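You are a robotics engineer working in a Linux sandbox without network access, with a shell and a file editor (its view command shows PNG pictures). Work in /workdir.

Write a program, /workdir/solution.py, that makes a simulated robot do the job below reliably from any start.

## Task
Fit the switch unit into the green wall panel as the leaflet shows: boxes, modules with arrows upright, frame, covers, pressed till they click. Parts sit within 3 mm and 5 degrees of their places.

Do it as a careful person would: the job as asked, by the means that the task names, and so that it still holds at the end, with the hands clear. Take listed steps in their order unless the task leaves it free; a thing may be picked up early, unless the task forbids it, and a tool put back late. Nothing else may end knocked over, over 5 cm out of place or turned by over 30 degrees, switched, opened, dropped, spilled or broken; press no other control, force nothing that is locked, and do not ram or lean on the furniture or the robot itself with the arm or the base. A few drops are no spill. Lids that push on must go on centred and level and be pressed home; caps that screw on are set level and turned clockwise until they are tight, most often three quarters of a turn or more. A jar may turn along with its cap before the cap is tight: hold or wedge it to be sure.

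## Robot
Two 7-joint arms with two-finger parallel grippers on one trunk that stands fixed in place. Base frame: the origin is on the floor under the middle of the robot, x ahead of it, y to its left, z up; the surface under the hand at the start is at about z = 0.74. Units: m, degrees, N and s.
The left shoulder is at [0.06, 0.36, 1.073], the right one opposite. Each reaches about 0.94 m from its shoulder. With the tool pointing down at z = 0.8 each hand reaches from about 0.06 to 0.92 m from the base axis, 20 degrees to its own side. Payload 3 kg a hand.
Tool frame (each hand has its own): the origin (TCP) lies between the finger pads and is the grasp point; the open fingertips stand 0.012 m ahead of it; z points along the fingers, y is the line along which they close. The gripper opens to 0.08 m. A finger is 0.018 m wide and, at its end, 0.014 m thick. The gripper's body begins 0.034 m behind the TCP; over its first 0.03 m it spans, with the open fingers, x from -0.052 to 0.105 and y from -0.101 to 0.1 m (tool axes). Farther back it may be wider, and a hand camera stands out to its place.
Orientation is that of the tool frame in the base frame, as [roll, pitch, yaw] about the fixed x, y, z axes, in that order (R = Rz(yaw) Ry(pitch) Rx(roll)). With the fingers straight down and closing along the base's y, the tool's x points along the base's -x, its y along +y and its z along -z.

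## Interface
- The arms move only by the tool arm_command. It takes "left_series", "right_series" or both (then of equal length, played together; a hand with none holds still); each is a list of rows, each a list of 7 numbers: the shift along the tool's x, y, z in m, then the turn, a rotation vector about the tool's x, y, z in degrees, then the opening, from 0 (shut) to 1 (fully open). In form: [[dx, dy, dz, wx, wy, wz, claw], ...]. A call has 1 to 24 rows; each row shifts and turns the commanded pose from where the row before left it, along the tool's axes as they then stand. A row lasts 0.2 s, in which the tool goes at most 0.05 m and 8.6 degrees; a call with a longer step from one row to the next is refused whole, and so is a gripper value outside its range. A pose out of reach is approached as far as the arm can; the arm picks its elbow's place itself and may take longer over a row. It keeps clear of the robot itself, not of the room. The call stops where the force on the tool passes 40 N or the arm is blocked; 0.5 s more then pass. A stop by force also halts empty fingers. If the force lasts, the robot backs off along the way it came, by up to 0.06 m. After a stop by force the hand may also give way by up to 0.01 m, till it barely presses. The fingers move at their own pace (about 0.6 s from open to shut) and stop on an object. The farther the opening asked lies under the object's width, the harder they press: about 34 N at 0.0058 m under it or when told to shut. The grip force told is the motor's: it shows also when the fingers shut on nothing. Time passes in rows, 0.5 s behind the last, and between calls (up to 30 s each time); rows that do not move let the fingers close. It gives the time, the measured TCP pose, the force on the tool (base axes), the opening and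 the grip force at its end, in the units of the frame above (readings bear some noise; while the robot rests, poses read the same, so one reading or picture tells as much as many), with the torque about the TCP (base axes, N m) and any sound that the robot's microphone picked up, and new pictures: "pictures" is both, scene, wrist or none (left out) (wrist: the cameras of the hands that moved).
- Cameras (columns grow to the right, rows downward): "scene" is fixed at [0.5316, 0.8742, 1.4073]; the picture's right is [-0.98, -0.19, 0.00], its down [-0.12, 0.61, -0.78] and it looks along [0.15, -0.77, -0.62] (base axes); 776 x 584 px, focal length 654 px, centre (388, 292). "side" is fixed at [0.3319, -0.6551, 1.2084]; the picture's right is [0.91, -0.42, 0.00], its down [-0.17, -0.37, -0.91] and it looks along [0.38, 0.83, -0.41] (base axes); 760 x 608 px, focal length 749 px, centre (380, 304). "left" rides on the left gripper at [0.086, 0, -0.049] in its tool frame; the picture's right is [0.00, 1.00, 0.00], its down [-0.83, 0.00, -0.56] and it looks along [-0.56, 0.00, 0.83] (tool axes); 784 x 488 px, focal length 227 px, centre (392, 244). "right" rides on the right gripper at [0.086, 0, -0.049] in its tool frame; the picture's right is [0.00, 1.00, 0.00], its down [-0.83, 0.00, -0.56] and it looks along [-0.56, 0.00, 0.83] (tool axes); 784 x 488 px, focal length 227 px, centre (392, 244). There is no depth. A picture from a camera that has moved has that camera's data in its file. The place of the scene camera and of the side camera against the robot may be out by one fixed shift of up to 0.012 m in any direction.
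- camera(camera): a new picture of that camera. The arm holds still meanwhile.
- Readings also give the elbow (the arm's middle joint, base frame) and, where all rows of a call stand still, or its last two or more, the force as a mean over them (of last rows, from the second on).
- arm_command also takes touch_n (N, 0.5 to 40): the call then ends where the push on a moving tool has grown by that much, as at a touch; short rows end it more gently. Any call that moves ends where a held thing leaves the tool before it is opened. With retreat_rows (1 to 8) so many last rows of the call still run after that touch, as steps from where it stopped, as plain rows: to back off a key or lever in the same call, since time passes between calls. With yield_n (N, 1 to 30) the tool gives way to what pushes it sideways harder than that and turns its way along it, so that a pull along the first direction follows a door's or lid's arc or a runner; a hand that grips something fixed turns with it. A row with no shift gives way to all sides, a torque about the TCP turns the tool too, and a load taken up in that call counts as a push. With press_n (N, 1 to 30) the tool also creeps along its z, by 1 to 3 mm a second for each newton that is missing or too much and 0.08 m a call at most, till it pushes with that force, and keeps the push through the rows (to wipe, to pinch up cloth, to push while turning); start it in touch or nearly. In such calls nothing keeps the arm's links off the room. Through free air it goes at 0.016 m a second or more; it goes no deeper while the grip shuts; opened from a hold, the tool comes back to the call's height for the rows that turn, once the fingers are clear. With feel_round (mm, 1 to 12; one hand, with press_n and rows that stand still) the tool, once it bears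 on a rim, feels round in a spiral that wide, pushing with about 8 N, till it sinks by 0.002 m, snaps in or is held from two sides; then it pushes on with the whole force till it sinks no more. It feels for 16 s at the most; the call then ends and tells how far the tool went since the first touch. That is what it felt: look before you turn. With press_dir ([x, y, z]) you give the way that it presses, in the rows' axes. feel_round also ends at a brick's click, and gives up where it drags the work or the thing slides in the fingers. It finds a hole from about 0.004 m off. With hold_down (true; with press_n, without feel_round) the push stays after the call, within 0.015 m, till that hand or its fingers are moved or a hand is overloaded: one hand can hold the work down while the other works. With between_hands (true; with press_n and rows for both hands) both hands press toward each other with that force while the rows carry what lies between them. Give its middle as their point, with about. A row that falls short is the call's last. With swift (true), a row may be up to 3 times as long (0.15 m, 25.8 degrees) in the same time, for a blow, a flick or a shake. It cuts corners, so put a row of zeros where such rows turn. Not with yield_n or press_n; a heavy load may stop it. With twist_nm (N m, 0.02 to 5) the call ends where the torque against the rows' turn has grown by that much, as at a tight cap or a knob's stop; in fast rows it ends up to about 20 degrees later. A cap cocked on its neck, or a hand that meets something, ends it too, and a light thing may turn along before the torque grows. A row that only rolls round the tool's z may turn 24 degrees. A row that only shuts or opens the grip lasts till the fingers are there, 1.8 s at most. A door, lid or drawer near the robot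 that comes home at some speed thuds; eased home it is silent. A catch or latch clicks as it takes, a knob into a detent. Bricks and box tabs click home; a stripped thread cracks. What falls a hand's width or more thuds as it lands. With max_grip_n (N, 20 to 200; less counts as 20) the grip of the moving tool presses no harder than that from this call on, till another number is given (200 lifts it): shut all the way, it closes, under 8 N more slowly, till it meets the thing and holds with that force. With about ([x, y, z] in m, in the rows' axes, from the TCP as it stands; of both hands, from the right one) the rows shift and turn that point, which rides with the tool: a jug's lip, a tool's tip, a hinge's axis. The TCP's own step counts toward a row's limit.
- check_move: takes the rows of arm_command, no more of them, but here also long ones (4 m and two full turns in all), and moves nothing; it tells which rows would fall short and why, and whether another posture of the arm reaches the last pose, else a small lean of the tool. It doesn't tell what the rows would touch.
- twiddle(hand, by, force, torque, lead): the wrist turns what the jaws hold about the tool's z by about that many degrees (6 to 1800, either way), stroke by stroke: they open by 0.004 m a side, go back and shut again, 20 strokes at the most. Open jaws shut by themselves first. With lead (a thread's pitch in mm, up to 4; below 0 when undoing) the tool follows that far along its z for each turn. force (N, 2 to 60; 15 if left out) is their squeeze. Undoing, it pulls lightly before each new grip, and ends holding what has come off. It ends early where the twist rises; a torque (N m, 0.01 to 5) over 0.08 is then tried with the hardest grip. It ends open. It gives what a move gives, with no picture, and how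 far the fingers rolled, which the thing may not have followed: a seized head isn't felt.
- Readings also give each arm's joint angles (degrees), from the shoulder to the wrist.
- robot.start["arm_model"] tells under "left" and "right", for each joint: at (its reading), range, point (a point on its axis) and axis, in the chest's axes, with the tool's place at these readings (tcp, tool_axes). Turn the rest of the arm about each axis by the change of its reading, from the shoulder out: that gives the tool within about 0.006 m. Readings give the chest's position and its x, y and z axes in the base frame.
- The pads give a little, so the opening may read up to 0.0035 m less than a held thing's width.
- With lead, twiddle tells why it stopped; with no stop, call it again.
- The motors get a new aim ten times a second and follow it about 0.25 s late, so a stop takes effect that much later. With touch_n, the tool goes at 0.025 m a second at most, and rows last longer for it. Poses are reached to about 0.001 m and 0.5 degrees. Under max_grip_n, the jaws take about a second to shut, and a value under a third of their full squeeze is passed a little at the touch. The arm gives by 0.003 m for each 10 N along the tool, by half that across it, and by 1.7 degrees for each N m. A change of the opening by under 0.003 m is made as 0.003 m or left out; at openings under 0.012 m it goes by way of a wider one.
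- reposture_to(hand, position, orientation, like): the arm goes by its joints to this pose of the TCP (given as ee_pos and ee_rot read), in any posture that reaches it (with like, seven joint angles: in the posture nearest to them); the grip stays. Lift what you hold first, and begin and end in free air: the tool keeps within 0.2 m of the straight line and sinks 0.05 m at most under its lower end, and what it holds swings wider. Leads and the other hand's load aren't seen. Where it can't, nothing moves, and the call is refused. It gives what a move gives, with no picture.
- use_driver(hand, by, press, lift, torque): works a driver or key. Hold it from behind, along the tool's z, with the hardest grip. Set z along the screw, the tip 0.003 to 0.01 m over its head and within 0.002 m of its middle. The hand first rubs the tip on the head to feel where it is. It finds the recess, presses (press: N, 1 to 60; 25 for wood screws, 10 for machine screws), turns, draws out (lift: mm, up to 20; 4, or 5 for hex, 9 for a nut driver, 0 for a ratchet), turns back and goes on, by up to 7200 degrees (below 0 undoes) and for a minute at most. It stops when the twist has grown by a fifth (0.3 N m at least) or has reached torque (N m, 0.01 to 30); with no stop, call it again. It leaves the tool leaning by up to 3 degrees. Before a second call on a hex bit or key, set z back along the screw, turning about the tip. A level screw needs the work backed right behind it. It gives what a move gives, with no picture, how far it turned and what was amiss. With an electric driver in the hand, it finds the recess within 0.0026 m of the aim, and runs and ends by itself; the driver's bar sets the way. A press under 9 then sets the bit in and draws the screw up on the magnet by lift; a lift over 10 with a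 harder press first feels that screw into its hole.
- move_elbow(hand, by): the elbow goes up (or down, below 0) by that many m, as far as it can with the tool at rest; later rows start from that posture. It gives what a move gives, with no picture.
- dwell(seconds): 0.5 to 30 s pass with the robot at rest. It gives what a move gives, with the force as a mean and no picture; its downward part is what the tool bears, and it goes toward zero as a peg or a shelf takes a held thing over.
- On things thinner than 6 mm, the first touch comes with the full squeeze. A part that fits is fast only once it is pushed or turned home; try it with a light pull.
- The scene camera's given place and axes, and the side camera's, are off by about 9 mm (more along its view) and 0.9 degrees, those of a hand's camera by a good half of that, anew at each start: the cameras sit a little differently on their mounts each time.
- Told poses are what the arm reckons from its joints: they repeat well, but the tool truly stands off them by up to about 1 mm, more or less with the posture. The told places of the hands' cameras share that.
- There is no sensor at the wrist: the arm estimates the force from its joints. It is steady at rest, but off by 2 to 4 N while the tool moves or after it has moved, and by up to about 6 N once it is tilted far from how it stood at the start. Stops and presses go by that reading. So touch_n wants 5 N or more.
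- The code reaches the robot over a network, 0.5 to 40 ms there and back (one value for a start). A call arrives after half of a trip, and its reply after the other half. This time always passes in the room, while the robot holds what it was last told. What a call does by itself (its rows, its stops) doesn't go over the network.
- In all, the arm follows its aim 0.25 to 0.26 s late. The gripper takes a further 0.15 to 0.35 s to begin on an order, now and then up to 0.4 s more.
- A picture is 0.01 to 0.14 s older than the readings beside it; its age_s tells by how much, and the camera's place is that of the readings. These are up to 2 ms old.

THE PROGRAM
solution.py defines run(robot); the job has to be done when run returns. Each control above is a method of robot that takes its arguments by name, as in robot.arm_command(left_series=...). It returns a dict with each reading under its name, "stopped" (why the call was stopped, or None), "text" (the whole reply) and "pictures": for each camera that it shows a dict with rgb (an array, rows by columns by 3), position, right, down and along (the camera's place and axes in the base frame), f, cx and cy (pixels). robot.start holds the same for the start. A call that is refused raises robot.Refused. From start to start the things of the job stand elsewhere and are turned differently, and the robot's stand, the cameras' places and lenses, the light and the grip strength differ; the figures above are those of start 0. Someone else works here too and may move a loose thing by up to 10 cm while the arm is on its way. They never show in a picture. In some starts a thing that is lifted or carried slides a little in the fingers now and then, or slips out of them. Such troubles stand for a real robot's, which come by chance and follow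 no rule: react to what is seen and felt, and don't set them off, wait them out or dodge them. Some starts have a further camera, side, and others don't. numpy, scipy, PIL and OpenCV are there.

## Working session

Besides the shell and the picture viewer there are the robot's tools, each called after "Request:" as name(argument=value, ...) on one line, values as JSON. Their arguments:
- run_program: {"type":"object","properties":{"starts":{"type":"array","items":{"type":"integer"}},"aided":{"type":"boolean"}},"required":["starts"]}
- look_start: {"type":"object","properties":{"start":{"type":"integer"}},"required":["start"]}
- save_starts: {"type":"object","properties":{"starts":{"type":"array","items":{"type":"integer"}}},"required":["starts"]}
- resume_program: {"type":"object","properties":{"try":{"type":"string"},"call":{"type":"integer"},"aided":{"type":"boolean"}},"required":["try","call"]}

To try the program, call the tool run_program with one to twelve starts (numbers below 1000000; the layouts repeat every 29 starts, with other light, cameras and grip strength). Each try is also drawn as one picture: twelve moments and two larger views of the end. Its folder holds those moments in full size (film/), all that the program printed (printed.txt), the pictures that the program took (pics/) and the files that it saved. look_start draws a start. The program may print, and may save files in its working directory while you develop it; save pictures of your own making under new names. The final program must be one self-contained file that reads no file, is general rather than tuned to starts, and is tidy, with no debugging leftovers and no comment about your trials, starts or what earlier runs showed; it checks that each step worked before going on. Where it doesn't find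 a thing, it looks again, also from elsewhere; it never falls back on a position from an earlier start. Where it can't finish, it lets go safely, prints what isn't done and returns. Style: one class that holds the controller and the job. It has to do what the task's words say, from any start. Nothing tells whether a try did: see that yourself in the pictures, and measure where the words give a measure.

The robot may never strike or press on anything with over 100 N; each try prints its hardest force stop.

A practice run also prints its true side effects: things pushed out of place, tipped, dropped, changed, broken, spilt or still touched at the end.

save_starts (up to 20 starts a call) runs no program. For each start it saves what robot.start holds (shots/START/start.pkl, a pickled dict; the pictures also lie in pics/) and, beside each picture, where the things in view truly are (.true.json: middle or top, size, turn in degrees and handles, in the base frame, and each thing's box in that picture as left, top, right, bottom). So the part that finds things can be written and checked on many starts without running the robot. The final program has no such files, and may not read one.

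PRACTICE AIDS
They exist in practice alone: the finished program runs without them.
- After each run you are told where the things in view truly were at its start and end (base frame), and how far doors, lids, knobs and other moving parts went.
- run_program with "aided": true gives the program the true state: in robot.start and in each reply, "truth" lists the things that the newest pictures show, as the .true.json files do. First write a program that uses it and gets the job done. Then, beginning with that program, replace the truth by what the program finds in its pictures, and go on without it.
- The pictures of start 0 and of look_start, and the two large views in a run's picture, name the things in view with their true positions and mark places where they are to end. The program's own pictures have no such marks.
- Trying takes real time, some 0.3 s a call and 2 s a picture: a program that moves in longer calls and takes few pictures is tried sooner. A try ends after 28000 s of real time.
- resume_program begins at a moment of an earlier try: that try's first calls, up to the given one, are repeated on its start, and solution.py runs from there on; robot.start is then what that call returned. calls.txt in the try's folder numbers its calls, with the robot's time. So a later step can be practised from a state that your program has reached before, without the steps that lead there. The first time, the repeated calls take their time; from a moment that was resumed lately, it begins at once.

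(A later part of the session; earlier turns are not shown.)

```bash
cd /workdir; wc -l src/*.py; cat src/1_head.py src/2_motion.py
```

```text
  265 src/1_head.py
  131 src/2_motion.py
  266 src/3_vision.py
  149 src/4_survey.py
  108 src/5_plan.py
  190 src/6_job.py
   87 src/7_run.py
 1196 total
"""Fit the switch unit into the wall panel: boxes, modules, frame, covers.

Lengths are in millimetres and angles in degrees; poses are 4 x 4 matrices.
In a part's own frame x points up the wall (along a module's arrow) and z out of it.
"""
from collections import Counter
from contextlib import suppress
from itertools import product
from types import SimpleNamespace as Record

import cv2
import numpy as np
from numpy.linalg import inv, norm
from scipy.spatial.transform import Rotation


# ---------------------------------------------------------------- geometry

def shift(x=0.0, y=0.0, z=0.0):
    pose = np.eye(4)
    pose[:3, 3] = x, y, z
    return pose


def turn(x=0.0, y=0.0, z=0.0):
    """The pose that turns by a rotation vector."""
    pose = np.eye(4)
    pose[:3, :3] = cv2.Rodrigues(np.radians([float(x), float(y), float(z)]))[0]
    return pose


def twist(vector):
    return shift(*vector[:3]) @ turn(*vector[3:6])


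def untwist(pose):
    return np.r_[pose[:3, 3], Rotation.from_matrix(pose[:3, :3]).as_rotvec(degrees=True)]


def apply(pose, points):
    """Points (n, 3) under one pose, or under each of a stack of poses."""
    return points @ np.swapaxes(pose[..., :3, :3], -1, -2) + pose[..., None, :3, 3]


def angle(a, b):
    return np.degrees(np.arccos(np.clip(a @ b / norm(a) / norm(b), -1, 1)))


def wrap(degrees):
    return (degrees + 180) % 360 - 180


def heading(pose):
    """How far a part or a hand is turned about the vertical."""
    return np.degrees(np.arctan2(-pose[0, 1], pose[1, 1]))


def level(pose):
    return shift(*pose[:3, 3]) @ turn(z=heading(pose))


def best_of(results):
    """The (merit, ...) with the highest merit."""
    return max(results, key=lambda result: result[0])


def grid(xs, ys, zs):
    return np.array(list(product(xs, ys, zs)), float)


def outline(corners, z, step=4.5):
    """Samples (point, tangent) along the sides of a level polygon."""
    corners, rows = np.array(corners, float), []
    for a, b in zip(corners, np.roll(corners, -1, axis=0)):
        count = max(1, round(norm(b - a) / step))
        rows += [[*(a + (b - a) * (i + 1) / (count + 1)), z, *(b - a) / norm(b - a), 0] for i in range(count)]
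    return np.array(rows)


def rectangle(a, b, z, x=0.0, y=0.0, step=4.5):
    return outline([(x + a, y + b), (x - a, y + b), (x - a, y - b), (x + a, y - b)], z, step)


def circle(radius, z, x=0.0, y=0.0):
    t = np.linspace(0, 2 * np.pi, max(8, round(radius * 1.5)), endpoint=False)
    return np.c_[x + radius * np.cos(t), y + radius * np.sin(t), 0 * t + z, -np.sin(t), np.cos(t), 0 * t]


def cuboid(low, high):
    """A convex solid is a table of faces: outward normal, distance from the origin."""
    return np.r_[np.c_[np.eye(3), high], np.c_[-np.eye(3), -np.array(low, float)]]


def prism(half, low, high, sides=4, bevel=None):
    """A regular upright solid whose sides stand at a distance from its axis; a bevel (width, height) trims its top."""
    t = np.linspace(0, 2 * np.pi, sides, endpoint=False)
    faces = [np.c_[np.cos(t), np.sin(t), 0 * t, 0 * t + half], [[0, 0, 1, high], [0, 0, -1, -low]]]
    if bevel:
        slope = bevel[0] / bevel[1]
        faces.append((faces[0] + (0, 0, slope, slope * (high - bevel[1]))) / np.hypot(1, slope))
    return np.vstack(faces)


def move_edges(pose, edges):
    return np.c_[apply(pose, edges[:, :3]), edges[:, 3:] @ pose[:3, :3].T]


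def move_solids(pose, solids):
    normals = [solid[:, :3] @ pose[:3, :3].T for solid in solids]
    return [np.c_[n, solid[:, 3] + n @ pose[:3, 3]] for n, solid in zip(normals, solids)]


def hidden(points, eye, solids):
    """Which points have one of the solids between them and the eye."""
    covered = np.zeros(len(points), bool)
    for solid in solids:
        rate = (eye - points) @ solid[:, :3].T + 1e-9
        cut = (solid[:, 3] - 0.15 - points @ solid[:, :3].T) / rate
        covered |= np.where(rate < 0, cut, 0).max(1).clip(0) < np.where(rate > 0, cut, 1).min(1)
    return covered


def gaps(points, solids):
    """For each point a lower bound of its distance from the solids; negative inside one."""
    faces, starts = np.vstack(solids), np.cumsum([0] + [len(solid) for solid in solids[:-1]])
    return np.maximum.reduceat(points.reshape(-1, 3) @ faces[:, :3].T - faces[:, 3], starts, axis=1).min(1)


def clearance(points, solids):
    return gaps(points, solids).min() if len(solids) else np.inf


# ---------------------------------------------------------------- the kit

PITCH = 71.0        # between the panel's holes
HOLES = (PITCH, 0.0, -PITCH)
STAND = 76.0        # the panel's face over the table, with its legs and the board under them


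def shape(edges, solids, **facts):
    """What a camera sees of a part (edges), what fills space (solids), and how it is handled.

    half, low, high: its extent;  seat: its origin's height over the panel when it is home;
    width, tip: the gap between the fingers and the height of their tips when it is held;
    gapes: the openings to come with and to let go with;  landing: the height over the panel of what the tips meet;
    turns: the turns about z that leave it the same;  entry: how far over its seat it first meets the unit.
    """
    xs, ys = (np.linspace(-half - 8, half + 8, min(int(half / 3.5) + 4, 36)) for half in facts["half"])
    return Record(edges=np.vstack(edges), solids=solids, field=grid(xs, ys, [0]), **facts)


def module_shape(*prints):
    slots = [rectangle(1.5, 4.5, 0, x=s * 29.8) for s in (1, -1)] + [rectangle(4.5, 1.5, 0, y=s * 29.8) for s in (1, -1)]
    edges = [rectangle(35.2, 35.2, 0), rectangle(21.2, 21.2, 0), rectangle(21.2, 21.2, 9), *slots]
    if prints:
        edges += [rectangle(19, 19, 12), outline([(17.7, 0), (11.9, 4.6), (11.9, -4.6)], 12, 3), *prints]
    solids = [prism(35.2, -1.5, 0), prism(21.2, 0, 12, bevel=(2.2, 3)), prism(27, -28, -1.5, 8)]
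    return shape(edges, solids, family="module", half=(35.2, 35.2), low=-28, high=12, seat=2.2,
                 width=42.4, tip=1.0, gapes=(62, 50), landing=0, turns=(0,), entry=27)


def cover_shape(edges, solids, high, turns):
    return shape([rectangle(27.5, 27.5, z, step=step) for z, step in ((0, 4.5), (-2.2, 9), (-12, 4.5))] + edges,
                 [prism(27.5, -12, 0), *solids], family="cover", half=(27.5, 27.5), low=-12, high=high,
                 seat=17.5, width=55.0, tip=-9.5, gapes=(70, 62), landing=12, turns=turns, entry=11)


def rocker_shape():
    key = shift(z=4.1) @ turn(y=-3.5)
    return cover_shape([move_edges(key, rectangle(24, 24, 0, step=6)), move_edges(key, rectangle(1.5, 6, 0, x=-16.8, step=3))],
                       move_solids(key, [prism(24, -6, 0)]), 5.5, (0,))


def frame_shape():
    edges, solids = [rectangle(40.1, 111.1, 0), rectangle(40.1, 111.1, -9, step=9)], []
    for y in HOLES:
        edges += [rectangle(28.4, 28.4, 0, y=y, step=6), rectangle(22.1, 22.1, -7, y=y, step=6)]
    for half, top in ((28.4, 0), (22.1, -7)):
        solids += [cuboid((half, -111.1, -9), (40.1, 111.1, top)), cuboid((-40.1, -111.1, -9), (-half, 111.1, top))]
        bars = [(-111.1, -PITCH - half), (half - PITCH, -half), (half, PITCH - half), (PITCH + half, 111.1)]
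        solids += [cuboid((-40.1, a, -9), (40.1, b, top)) for a, b in bars]
    return shape(edges, solids, family="frame", half=(40.1, 111.1), low=-9, high=0, seat=12.0,
                 width=14.2, tip=-6.0, gapes=(26, 24), landing=15, turns=(0, 180), entry=12)


def leaflet_shape():
    """A sheet that leans back on its stand; the origin is on the table under its middle."""
    sheet = shape([rectangle(148.5, 210, 0, step=10)], [cuboid((-149, -210, -120), (149, 210, 0))], half=(148.5, 210))
    pose = shift(z=133) @ turn(y=-63)
    return Record(edges=move_edges(pose, sheet.edges), solids=move_solids(pose, sheet.solids),
                  field=apply(pose, sheet.field), family="leaflet")


SHAPES = {
    "panel": shape([rectangle(60, 150, 0), rectangle(60, 150, -12.2)] + [circle(34.2, 0, y=y) for y in HOLES]
                   + [circle(3.75, 0, x, y) for x in (40.1, -40.1) for y in (133.4, -133.4)],
                   [cuboid((-60, -150, -64), (60, 150, 0))], family="panel", half=(60, 150), low=-64, high=0),
    "leaflet": leaflet_shape(),
    "box": shape([circle(35.25, 0), circle(31.3, 0)],
                 [prism(35.1, -1.5, 0, 24), prism(33.2, -47, -1.5, 24)], family="box", half=(35.3, 35.3),
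                 low=-47, high=0, seat=0.8, width=66.6, tip=-23.0, gapes=(80, 80), landing=1.5,
                 turns=tuple(range(0, 360, 30)), entry=46),
    "module": module_shape(),
    "switch module": module_shape(rectangle(8.3, 7.4, 12, x=1.0)),
    "dimmer module": module_shape(circle(7.4, 12, x=1.1), circle(2.95, 12, x=1.1)),
    "socket module": module_shape(circle(2.2, 12, y=9.6), circle(2.2, 12, y=-9.6)),
    "frame": frame_shape(),
    "cover": cover_shape([], [], 0, (0,)),
    "rocker cover": rocker_shape(),
    "knob cover": cover_shape([circle(16.4, 11.8)], [prism(16.3, 0, 11.8, 24)], 12, (0, 90, 180, 270)),
    "socket cover": cover_shape([circle(23.5, 6.6), circle(19.3, 6.6), circle(2.55, 0.5, y=9.5), circle(2.55, 0.5, y=-9.5)],
                                [prism(23.4, 0, 0.5, 24)], 7, (0, 180)),
}

# The leaflet's steps: each part with the place of its hole along the panel.
STEPS = [("box", 0.0), ("box", PITCH), ("box", -PITCH),
         ("dimmer module", 0.0), ("switch module", PITCH), ("socket module", -PITCH),
         ("frame", 0.0),
         ("socket cover", -PITCH), ("rocker cover", PITCH), ("knob cover", 0.0)]


# ---------------------------------------------------------------- the robot

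HANDS = ("left", "right")
OTHER = {"left": "right", "right": "left"}
SIDE = {"left": 1.0, "right": -1.0}
TABLE = 740.0               # about the table's height, till the panel has been measured
UP = np.array([0.0, 0.0, 1.0])
DOWN = turn(y=180)                                            # fingers down, closing along y
CAMERA = shift(86, 0, -49) @ turn(y=-34.2) @ turn(z=90)       # a hand's camera as drawn, in the tool's frame
FINGERTIP = 12.0
WRIST = (207.0, 88.0)       # from the TCP to the wrist's middle: back along the tool, then across it
ARM = 719.0                 # the longest stretch from the shoulder to the wrist
ROLL = (-209.0, 119.0)      # range of the last joint
BODY = np.vstack([grid(np.linspace(-32, 32, 5), np.linspace(-102, 102, 15), [-34]),
                  grid([-34, 0, 34], [-102, -70, 70, 102], [-60, -95]),
                  grid([-52, 52], [-40, 0, 40], [-50, -95, -140, -200]),
                  grid([0], [-55, 55], [-140, -200]),
                  grid([62, 85, 108], [-24, 0, 24], [-34, -75])])

PARK = (390.0, 430.0, 1100.0)


def stance(yaw=0.0, lean=0.0):
    """A hand that points down, turned about the vertical and leaned so that its camera rises."""
    return turn(z=yaw) @ DOWN @ turn(y=lean)


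def lowest_edge(lean):
    """The middle of the fingertips' lowest edge in the frame of a leaning tool, as a pose."""
    return shift(-9 * np.sign(lean), 0, FINGERTIP)


def fingers(opening):
    rows = [grid([-9, 0, 9], side * (opening / 2 + np.array(offsets)), zs) for side in (1, -1)
            for offsets, zs in (([0, 7, 14], [12, 3]), ([2, 20], [-8]), ([2, 28], [-22]))]
    return np.vstack(rows)


# Spreads (x, y, z, then turns) that a fit allows about its first guess.
FREE = (30, 30, 30, 30, 30, 30)
# How many pixels each round of a fit looks for an edge, when it starts from near and from farther off.
REACHES = ((3, 2, 2, 1.5), (6, 4, 3, 2, 2, 1.5), (13, 9, 6, 4, 3, 2, 1.5))
CELL = 3.0                  # of a picture laid flat
PRESS = 33.0                # N: the hardest push on a part that has to click


class Trouble(Exception):
    """A step did not go as it should."""


class Fitter:
    """Controls both arms and does the job."""

    def __init__(self, robot):
        self.robot, self.reply = robot, robot.start
        self.aim = {hand: self.tool(hand) for hand in HANDS}      # the commanded poses
        self.claw = {hand: 80.0 for hand in HANDS}
        self.mount = {hand: CAMERA for hand in HANDS}
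        self.parked = {hand: False for hand in HANDS}
        self.table, self.wood = TABLE, {}
        self.view = self.panel = self.leaflet = self.held = None
        self.loose, self.fitted = [], []
        self.tried, self.hand, self.clicked = Counter(), "left", False

    # ------------------------------------------------------------ readings and moves

    def tool(self, hand):
        pose = shift(*1000 * np.array(self.reply[hand + "_ee_pos"]))
        pose[:3, :3] = Rotation.from_euler("xyz", self.reply[hand + "_ee_rot"], degrees=True).as_matrix()
        return pose

    def opening(self, hand):
        return 1000 * self.reply[hand + "_opening"]

    def force(self, hand):
        return np.array(self.reply[hand + "_force"])

    def shoulder(self, hand):
        offset = np.array([60, 360 * SIDE[hand], 0])
        return 1000 * np.array(self.robot.start["chest position"]) + offset

    def bearing(self, hand, pose):
        x, y = (pose[:3, 3] - self.shoulder(hand))[:2]
        return np.degrees(np.arctan2(y, x))

    def roll(self, hand, pose):
        """About where the last joint stands at a pose."""
        middle = np.mean(ROLL)
        return wrap(SIDE[hand] * (heading(pose) - self.bearing(hand, pose)) - middle) + middle

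    def slack(self, hand, pose):
        """How far a pose lies within the arm's stretch and the last joint's range."""
        wrist = pose[:3, 3] - WRIST[0] * pose[:3, 2] - self.shoulder(hand)
        along = wrist @ pose[:3, 2]
        across = norm(wrist - along * pose[:3, 2])
        roll = self.roll(hand, pose)
        return min(ARM - np.hypot(along, across - WRIST[1]), roll - ROLL[0] - 8, ROLL[1] - 8 - roll)

    def path(self, hand, start, goal, step=40.0):
        """Poses a row apart on the straight way to a goal, turning the way that the last joint allows."""
        yaws = [self.bearing(hand, pose) + SIDE[hand] * self.roll(hand, pose) for pose in (start, goal)]
        yaw = yaws[1] - yaws[0]
        tilt = untwist(inv(start) @ turn(z=-yaw) @ goal)[3:]
        way = goal[:3, 3] - start[:3, 3]
        count = int(max(norm(way) / step, (abs(yaw) + norm(tilt)) / 8)) + 1
        poses = []
        for share in np.arange(1, count + 1) / count:
            poses.append(turn(z=share * yaw) @ start @ turn(*share * tilt))
            poses[-1][:3, 3] = start[:3, 3] + share * way
        return poses

    def send(self, hand, poses, look=False, **options):
        """Run through poses; returns why the arm was stopped, or None."""
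        poses = list(poses) + [poses[-1]] * look
        while poses:
            part, poses, start = poses[:24], poses[24:], self.aim[hand]
            steps = [untwist(inv(a) @ b) for a, b in zip([start, *part], part)]
            rows = [[*(step[:3] / 1000).tolist(), *step[3:].tolist(), self.claw[hand] / 80] for step in steps]
            pictures = {"pictures": "wrist"} if look and not poses else {}
            self.reply = self.robot.arm_command(**{hand + "_series": rows}, **options, **pictures)
            self.aim[hand] = part[-1]
            heard = self.reply["text"].partition("heard")[2].split("\n")[0]
            self.clicked |= "snap" in heard or "click" in heard
            if self.reply["stopped"]:
                self.aim[hand] = self.tool(hand)
                return self.reply["stopped"]
        if look:
            self.keep_view(hand, self.reply["pictures"][hand])
        return None

    def move(self, hand, *goals, step=40.0, look=False, **options):
        """Go through free air by way of the goals."""
        poses = [self.aim[hand]]
        for goal in goals:
            if goal is goals[-1] or not np.allclose(goal, poses[-1]):
                poses += self.path(hand, poses[-1], goal, step)
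        stopped = self.send(hand, poses[1:], look, **options)
        if stopped:
            raise Trouble(f"the {hand} hand was stopped: {stopped}")
        miss = untwist(inv(self.aim[hand]) @ self.tool(hand))
        if norm(miss[:3]) > 6 or norm(miss[3:]) > 3:
            if norm(self.force(hand)) < 8:
                self.aim[hand] = self.tool(hand)
            raise Trouble(f"the {hand} hand fell short of its goal")
        self.aim[hand] = self.aim[hand] @ twist(miss / 2)

    def toward(self, hand, goal):
        """The command that brings the tool from where it reads to a goal close by."""
        return self.aim[hand] @ inv(self.tool(hand)) @ goal

    def feel(self, hand, goal):
        """Go slowly to a goal, or till the hand touches something; returns how far from the goal it ends."""
        self.send(hand, self.path(hand, self.aim[hand], self.toward(hand, goal), 5), touch_n=6)
        return norm(self.tool(hand)[:3, 3] - goal[:3, 3])

    def push(self, hand, limit):
        """Press down by small steps till something clicks or the force reaches the limit."""
        for _ in range(24):
            force = self.force(hand)[2]
            if self.clicked or force > limit or self.send(hand, [shift(z=-np.clip((limit - force) / 6, 1, 2.5)) @ self.aim[hand]]):
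                return

    def rise(self, hand, height, look=False):
        self.move(hand, shift(z=self.tool(hand)[2, 3] - self.aim[hand][2, 3] + height) @ self.aim[hand], step=15, look=look)

    def grip(self, hand, width):
        if width != self.claw[hand]:
            self.claw[hand] = width
            self.send(hand, [self.aim[hand]] * 2)

    def look(self, hand):
        if self.send(hand, [self.aim[hand]], look=True):
            raise Trouble(f"the {hand} hand could not hold still")
        return self.view
```

```bash
cd /workdir; cat src/6_job.py src/7_run.py
```

```text
    # ------------------------------------------------------------ measuring at the panel

    def unit(self):
        """The panel and what is fitted to it as one model, with the edges that show from above."""
        parts = [(np.eye(4), SHAPES["panel"])] + [(inv(self.panel.pose) @ part.pose, SHAPES[part.name]) for part in self.fitted]
        solids = [solid for pose, model in parts for solid in move_solids(pose, model.solids)]
        edges = np.vstack([move_edges(pose, model.edges) for pose, model in parts])
        return Record(edges=edges[~hidden(edges[:, :3], 1e5 * UP, solids)], solids=solids)

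    def track_panel(self, view, others=()):
        """Measure the panel anew, for it stands loose; the fitted parts go with it."""
        unit, spread = self.unit(), (5, 5, 1, 0.2, 0.2, 3)
        match, pose = self.lock_on(view, unit, level(self.panel.pose), spread, others)
        if match < 0.4 and (guess := self.spot_panel(view, 0)) is not None:
            match, pose = best_of([(match, pose), self.lock_on(view, unit, level(guess), spread, others)])
        if match < 0.35 or abs(pose[2, 3] - self.panel.pose[2, 3]) > 4:
            raise Trouble("the panel is not where it was")
        for part in self.fitted:
            part.pose = pose @ inv(self.panel.pose) @ part.pose
        self.panel.pose = pose

    def track_held(self, view):
        """Measure how the held part sits in the fingers, where it may have slid."""
        part, model = self.held, SHAPES[self.held.name]
        if not self.holding():
            raise Trouble(f"the {part.name} has slipped out of the fingers")
        best = (0.0, None)
        for x, z, pitch in sorted(product((0, 5, -5), (0, 5, 10, -5), (0, 10, -10)), key=norm):
            guess = view.tool @ shift(x, 0, z) @ turn(y=pitch) @ inv(part.grasp)
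            best = best_of([best, self.lock_on(view, model, guess, (3, 3, 3, 1, 1, 1))])
            if best[0] > 0.68:
                break
        if best[0] < 0.4:
            raise Trouble(f"the {part.name} sits oddly in the fingers")
        part.pose, part.grasp = best[1], inv(best[1]) @ view.tool

    def holding(self):
        return bool(self.held) and abs(self.opening(self.hand) + 1 - SHAPES[self.held.name].width) < 4

    def in_seat(self, view, name, y):
        """The part as a picture shows it in its seat, perhaps still proud; None if it is not there."""
        model = SHAPES[name]
        self.track_panel(view, move_solids(self.seats(name, y)[0], model.solids))
        others = self.fixed_solids()
        seat, best = self.seats(name, y)[0], (0.45, None)
        for z in (0, 1.5, 4, 8, 14):
            pose = self.fit([view], model, seat @ shift(z=z), (2, 2, 2, 2, 2, 2), others=others)
            best = best_of([best, (self.match(view, model, pose, others) - 0.005 * z, pose)])
        pose = best[1]
        if pose is None or self.fill(view, model, pose[None], others)[0][0] < 0.65:
            return None
        if model.family == "cover":
            rim, frame = (self.tones(view, apply(pose, rectangle(half, half, z)[:, :3]))[2] for half, z in ((25.5, 0), (32, -5)))
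            if np.median(rim) < np.median(frame) + 0.15:
                return None
        offset = untwist(inv(seat) @ pose)
        centred = norm(offset[:2]) < 2.5 and norm(offset[3:5]) < 6 and abs(offset[5]) < 4
        return Record(name=name, pose=pose, offset=offset) if centred and offset[2] < min(model.entry - 3, 20) else None

    # ------------------------------------------------------------ handling parts

    def choose(self, name, y):
        """The easiest plan for one of the loose parts of a name; if none reaches the seat, one to a free spot."""
        parts = self.locate(name)
        plans = [plan for part in parts for plan in self.plans(part, self.seats(name, y))]
        for plan in plans:
            plan.spot = None
        if not plans:
            spots = [spot for spot in self.spots(name) if self.plans(Record(name=name, pose=spot), self.seats(name, y))]
            plans = [plan for part in parts for plan in self.plans(part, spots)]
            for plan in plans:
                plan.spot = spots[plan.seat]
        if not plans:
            parts[0].score = 0.0
            raise Trouble(f"there is no way to take the {name}")
        return min(plans, key=lambda plan: plan.cost)

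    def confirm(self, part):
        """Measure a part from close by; returns whether it lies about as it was known."""
        view, model, known = self.view, SHAPES[part.name], part.pose
        _, pose = best_of(self.lock_on(view, model, shift(z=z) @ known, (8, 8, 4, 5, 5, 8)) for z in (0, -4, 4))
        seen = self.identify(view, model.family, pose)
        if seen and seen.score > 0.5:
            part.name, part.pose, part.score = seen.name, seen.pose, seen.score + 0.2
            turned = min(model.turns, key=lambda spin: norm(untwist(inv(known) @ seen.pose @ turn(z=spin))[3:]))
            change = untwist(inv(known) @ seen.pose @ turn(z=turned))
            if SHAPES[seen.name] is model and norm(change[:3]) < 12 and norm(change[3:]) < 10:
                part.pose = seen.pose @ turn(z=turned)
                self.review([view])
                return True
            self.note([])
        else:
            part.score = 0.0
            self.review([view], [model.family])
        return False

    def fetch(self, name, y):
        """Pick a part up; returns the plan that it was taken by."""
        for _ in range(5):
            plan = self.choose(name, y)
            hand, part = plan.hand, plan.part
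            self.use(hand)
            self.grip(hand, plan.gape)
            self.travel(hand, part.pose @ plan.hover, look=True)
            if self.confirm(part) and self.approach(plan, self.obstacles(but=part)) > 0:
                break
        else:
            raise Trouble(f"the {name} was not where it seemed to be")
        self.tried[name, hand, plan.key] += 1
        self.grip(hand, plan.gape)
        self.move(hand, self.toward(hand, part.pose @ shift(z=-16) @ plan.hover), step=8)
        if self.feel(hand, part.pose @ plan.take) > 3.5:
            raise Trouble(f"the fingers met something beside the {name}")
        self.grip(hand, 0)
        self.held = Record(name=name, grasp=plan.grasp)
        self.loose = [other for other in self.loose if other is not part]
        if not self.holding():
            raise Trouble(f"the fingers missed the {name}")
        self.tried[name, hand, plan.key] -= 1
        self.rise(hand, 20)
        return plan

    def align(self, y, number, height):
        """Bring the held part exactly over its seat, by pictures that show both."""
        hand, part = self.hand, self.held
        for _ in range(4):
            self.track_held(self.view)
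            self.track_panel(self.view, self.solids_of(part))
            goal = self.seats(part.name, y)[number] @ shift(z=height)
            miss = untwist(inv(goal) @ part.pose)
            if self.slack(hand, goal @ part.grasp) < -2 or norm(miss[:2]) > 25:
                raise Trouble(f"the {part.name} can't be brought over its seat as it is held")
            exact = norm(miss[:2]) < 0.8 and abs(miss[2]) < 3 and norm(miss[3:]) < 0.8
            self.move(hand, self.toward(hand, goal @ part.grasp), step=4, look=not exact)
            if exact:
                return

    def insert(self, plan, y):
        """Carry the held part to its seat and lower it in as far as the fingers allow."""
        hand, part, model = self.hand, self.held, SHAPES[self.held.name]
        for attempt in range(4):
            above = self.seats(part.name, y)[plan.seat] @ shift(z=model.entry + 16) @ part.grasp
            if attempt:
                self.move(hand, above, step=10, look=True)
            else:
                self.travel(hand, above, look=True)
            self.align(y, plan.seat, model.entry + 4)
            seat = self.seats(part.name, y)[plan.seat]
            if model.family == "module":
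                if self.feel(hand, seat @ shift(z=5) @ part.grasp) > 2:
                    continue
                self.look(hand)
                self.align(y, plan.seat, 5)
                seat = self.seats(part.name, y)[plan.seat]
            drop = self.drop(model, part.grasp)
            if self.feel(hand, seat @ shift(z=drop + 0.7 if drop else -1.0) @ part.grasp) < 3.5 or self.clicked:
                return
        raise Trouble(f"the {part.name} does not go into its seat")

    def release(self, hand):
        """Let go and take a picture from above."""
        model, self.held = SHAPES[self.held.name], None
        self.grip(hand, model.gapes[1])
        self.rise(hand, 45, look=True)

    def lay_down(self, spot):
        hand, part = self.hand, self.held
        self.travel(hand, spot @ shift(z=45) @ part.grasp)
        self.feel(hand, spot @ shift(z=-6) @ part.grasp)
        self.release(hand)
        self.note([Record(name=part.name, pose=spot, score=0.6)])

    def press(self, part, limit, y=0.0):
        """Press on a part with the fingertips: astride a box's or a frame's opening, else on its middle."""
        hand, model = self.hand, SHAPES[part.name]
        opening, top = {"box": (58, 0), "frame": (0, 0), "module": (0, 12)}.get(model.family, (0, model.high))
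        yaw = 90 * round(wrap(heading(self.aim[hand]) - heading(part.pose)) / 90)
        for spin, lean in sorted(product((0, 90, -90, 180), range(-30, 36, 5)), key=lambda way: abs(way[0]) / 12 + abs(way[1])):
            pose = stance(heading(part.pose) + yaw + spin, lean)
            pose[:3, 3] = apply(part.pose, np.array([[0, y, top]]))[0] - (pose @ lowest_edge(lean))[:3, 3]
            if self.slack(hand, pose) > 8 and self.room(shift(z=4) @ pose, opening, self.obstacles()) > 0:
                break
        else:
            raise Trouble(f"the {part.name} is out of reach")
        self.grip(hand, opening)
        self.move(hand, shift(z=25) @ pose, shift(z=6) @ pose, step=15)
        self.feel(hand, shift(z=-12 - max(part.offset[2], 0)) @ pose)
        self.push(hand, limit)
        self.rise(hand, 45, look=True)

    # ------------------------------------------------------------ the job

    def bring(self, name, y):
        """Put a part into its seat; a module is pressed home from the hold."""
        plan = self.fetch(name, y)
        if plan.spot is not None:
            self.lay_down(plan.spot)
            plan = self.fetch(name, y)
        if plan.spot is not None:
            raise Trouble(f"the {name} can't be brought to its seat")
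        self.clicked = False
        self.insert(plan, y)
        if SHAPES[name].family == "module":
            self.push(self.hand, PRESS)
            self.rise(self.hand, 0)
        self.release(self.hand)

    def finish(self, name, y):
        """Press the part in the newest picture till it clicks; the frame has no catch and only has to lie flat."""
        for attempt in range(4):
            part = self.in_seat(self.view, name, y)
            if part is None:
                raise Trouble(f"the {name} is not in its seat")
            flat = part.offset[2] < 1.2 and norm(part.offset[3:5]) < 1.0
            if (flat if name == "frame" else self.clicked and part.offset[2] < 2.5) or attempt == 3:
                break
            if name == "frame":
                self.press(part, 12, PITCH / 2 * np.sign(part.offset[3]))
            else:
                self.clicked = False
                self.press(part, PRESS + attempt)
        if attempt == 3 and not (self.clicked and flat):
            if part.offset[2] > 2.5:
                raise Trouble(f"the {name} stands proud")
            print(f"Not confirmed: the {name} is in its seat, but it did not click or lie flat.")
        part.pose = self.seats(name, y)[0] @ shift(*part.offset[:2]) @ turn(z=part.offset[5])
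        self.fitted.append(part)
        self.note([])

    def recover(self):
        """Get the hand free after a trouble: lay down what it holds, or else let go, and rise."""
        hand = self.hand
        if self.holding():
            with suppress(Trouble):
                self.rise(hand, 30)
            spots = [spot for spot in self.spots(self.held.name) if self.slack(hand, spot @ self.held.grasp) > 10]
            if spots:
                with suppress(Trouble):
                    return self.lay_down(min(spots[:8], key=lambda spot: abs(self.roll(hand, spot @ self.held.grasp) + 45)))
            self.feel(hand, shift(z=self.table - self.tool(hand)[2, 3]) @ self.tool(hand))
        self.held = None
        self.grip(hand, min(80, max(self.opening(hand) + 8, self.claw[hand])))
        self.rise(hand, 50)

    def fit_part(self, name, y):
        for attempt in range(7):
            try:
                if attempt:
                    self.recover()
                    self.grip(self.hand, 80)
                    self.gaze(self.hand, self.seats(name, y)[0][:3, 3], 0, 15, 190)
                    seated = self.in_seat(self.view, name, y)
                    self.review([self.view], [] if seated else [SHAPES[name].family])
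                if not (attempt and seated):
                    self.bring(name, y)
                return self.finish(name, y)
            except Trouble as trouble:
                print(f"Trying again: {trouble}.")
        raise Trouble(f"the {name} could not be fitted")

    def work(self):
        try:
            for hand in HANDS[::-1]:
                self.find_leaflet(self.calibrate(hand))
                self.survey(hand, ["box", "module", "cover", "frame"])
            for name, y in STEPS:
                self.fit_part(name, y)
        except (Trouble, self.robot.Refused) as trouble:
            left = ", ".join(name for name, _ in STEPS[len(self.fitted):])
            print(f"Stopped: {trouble}. Not fitted: {left}.")
            self.recover()
        self.park(self.hand)


def run(robot):
    Fitter(robot).work()
```

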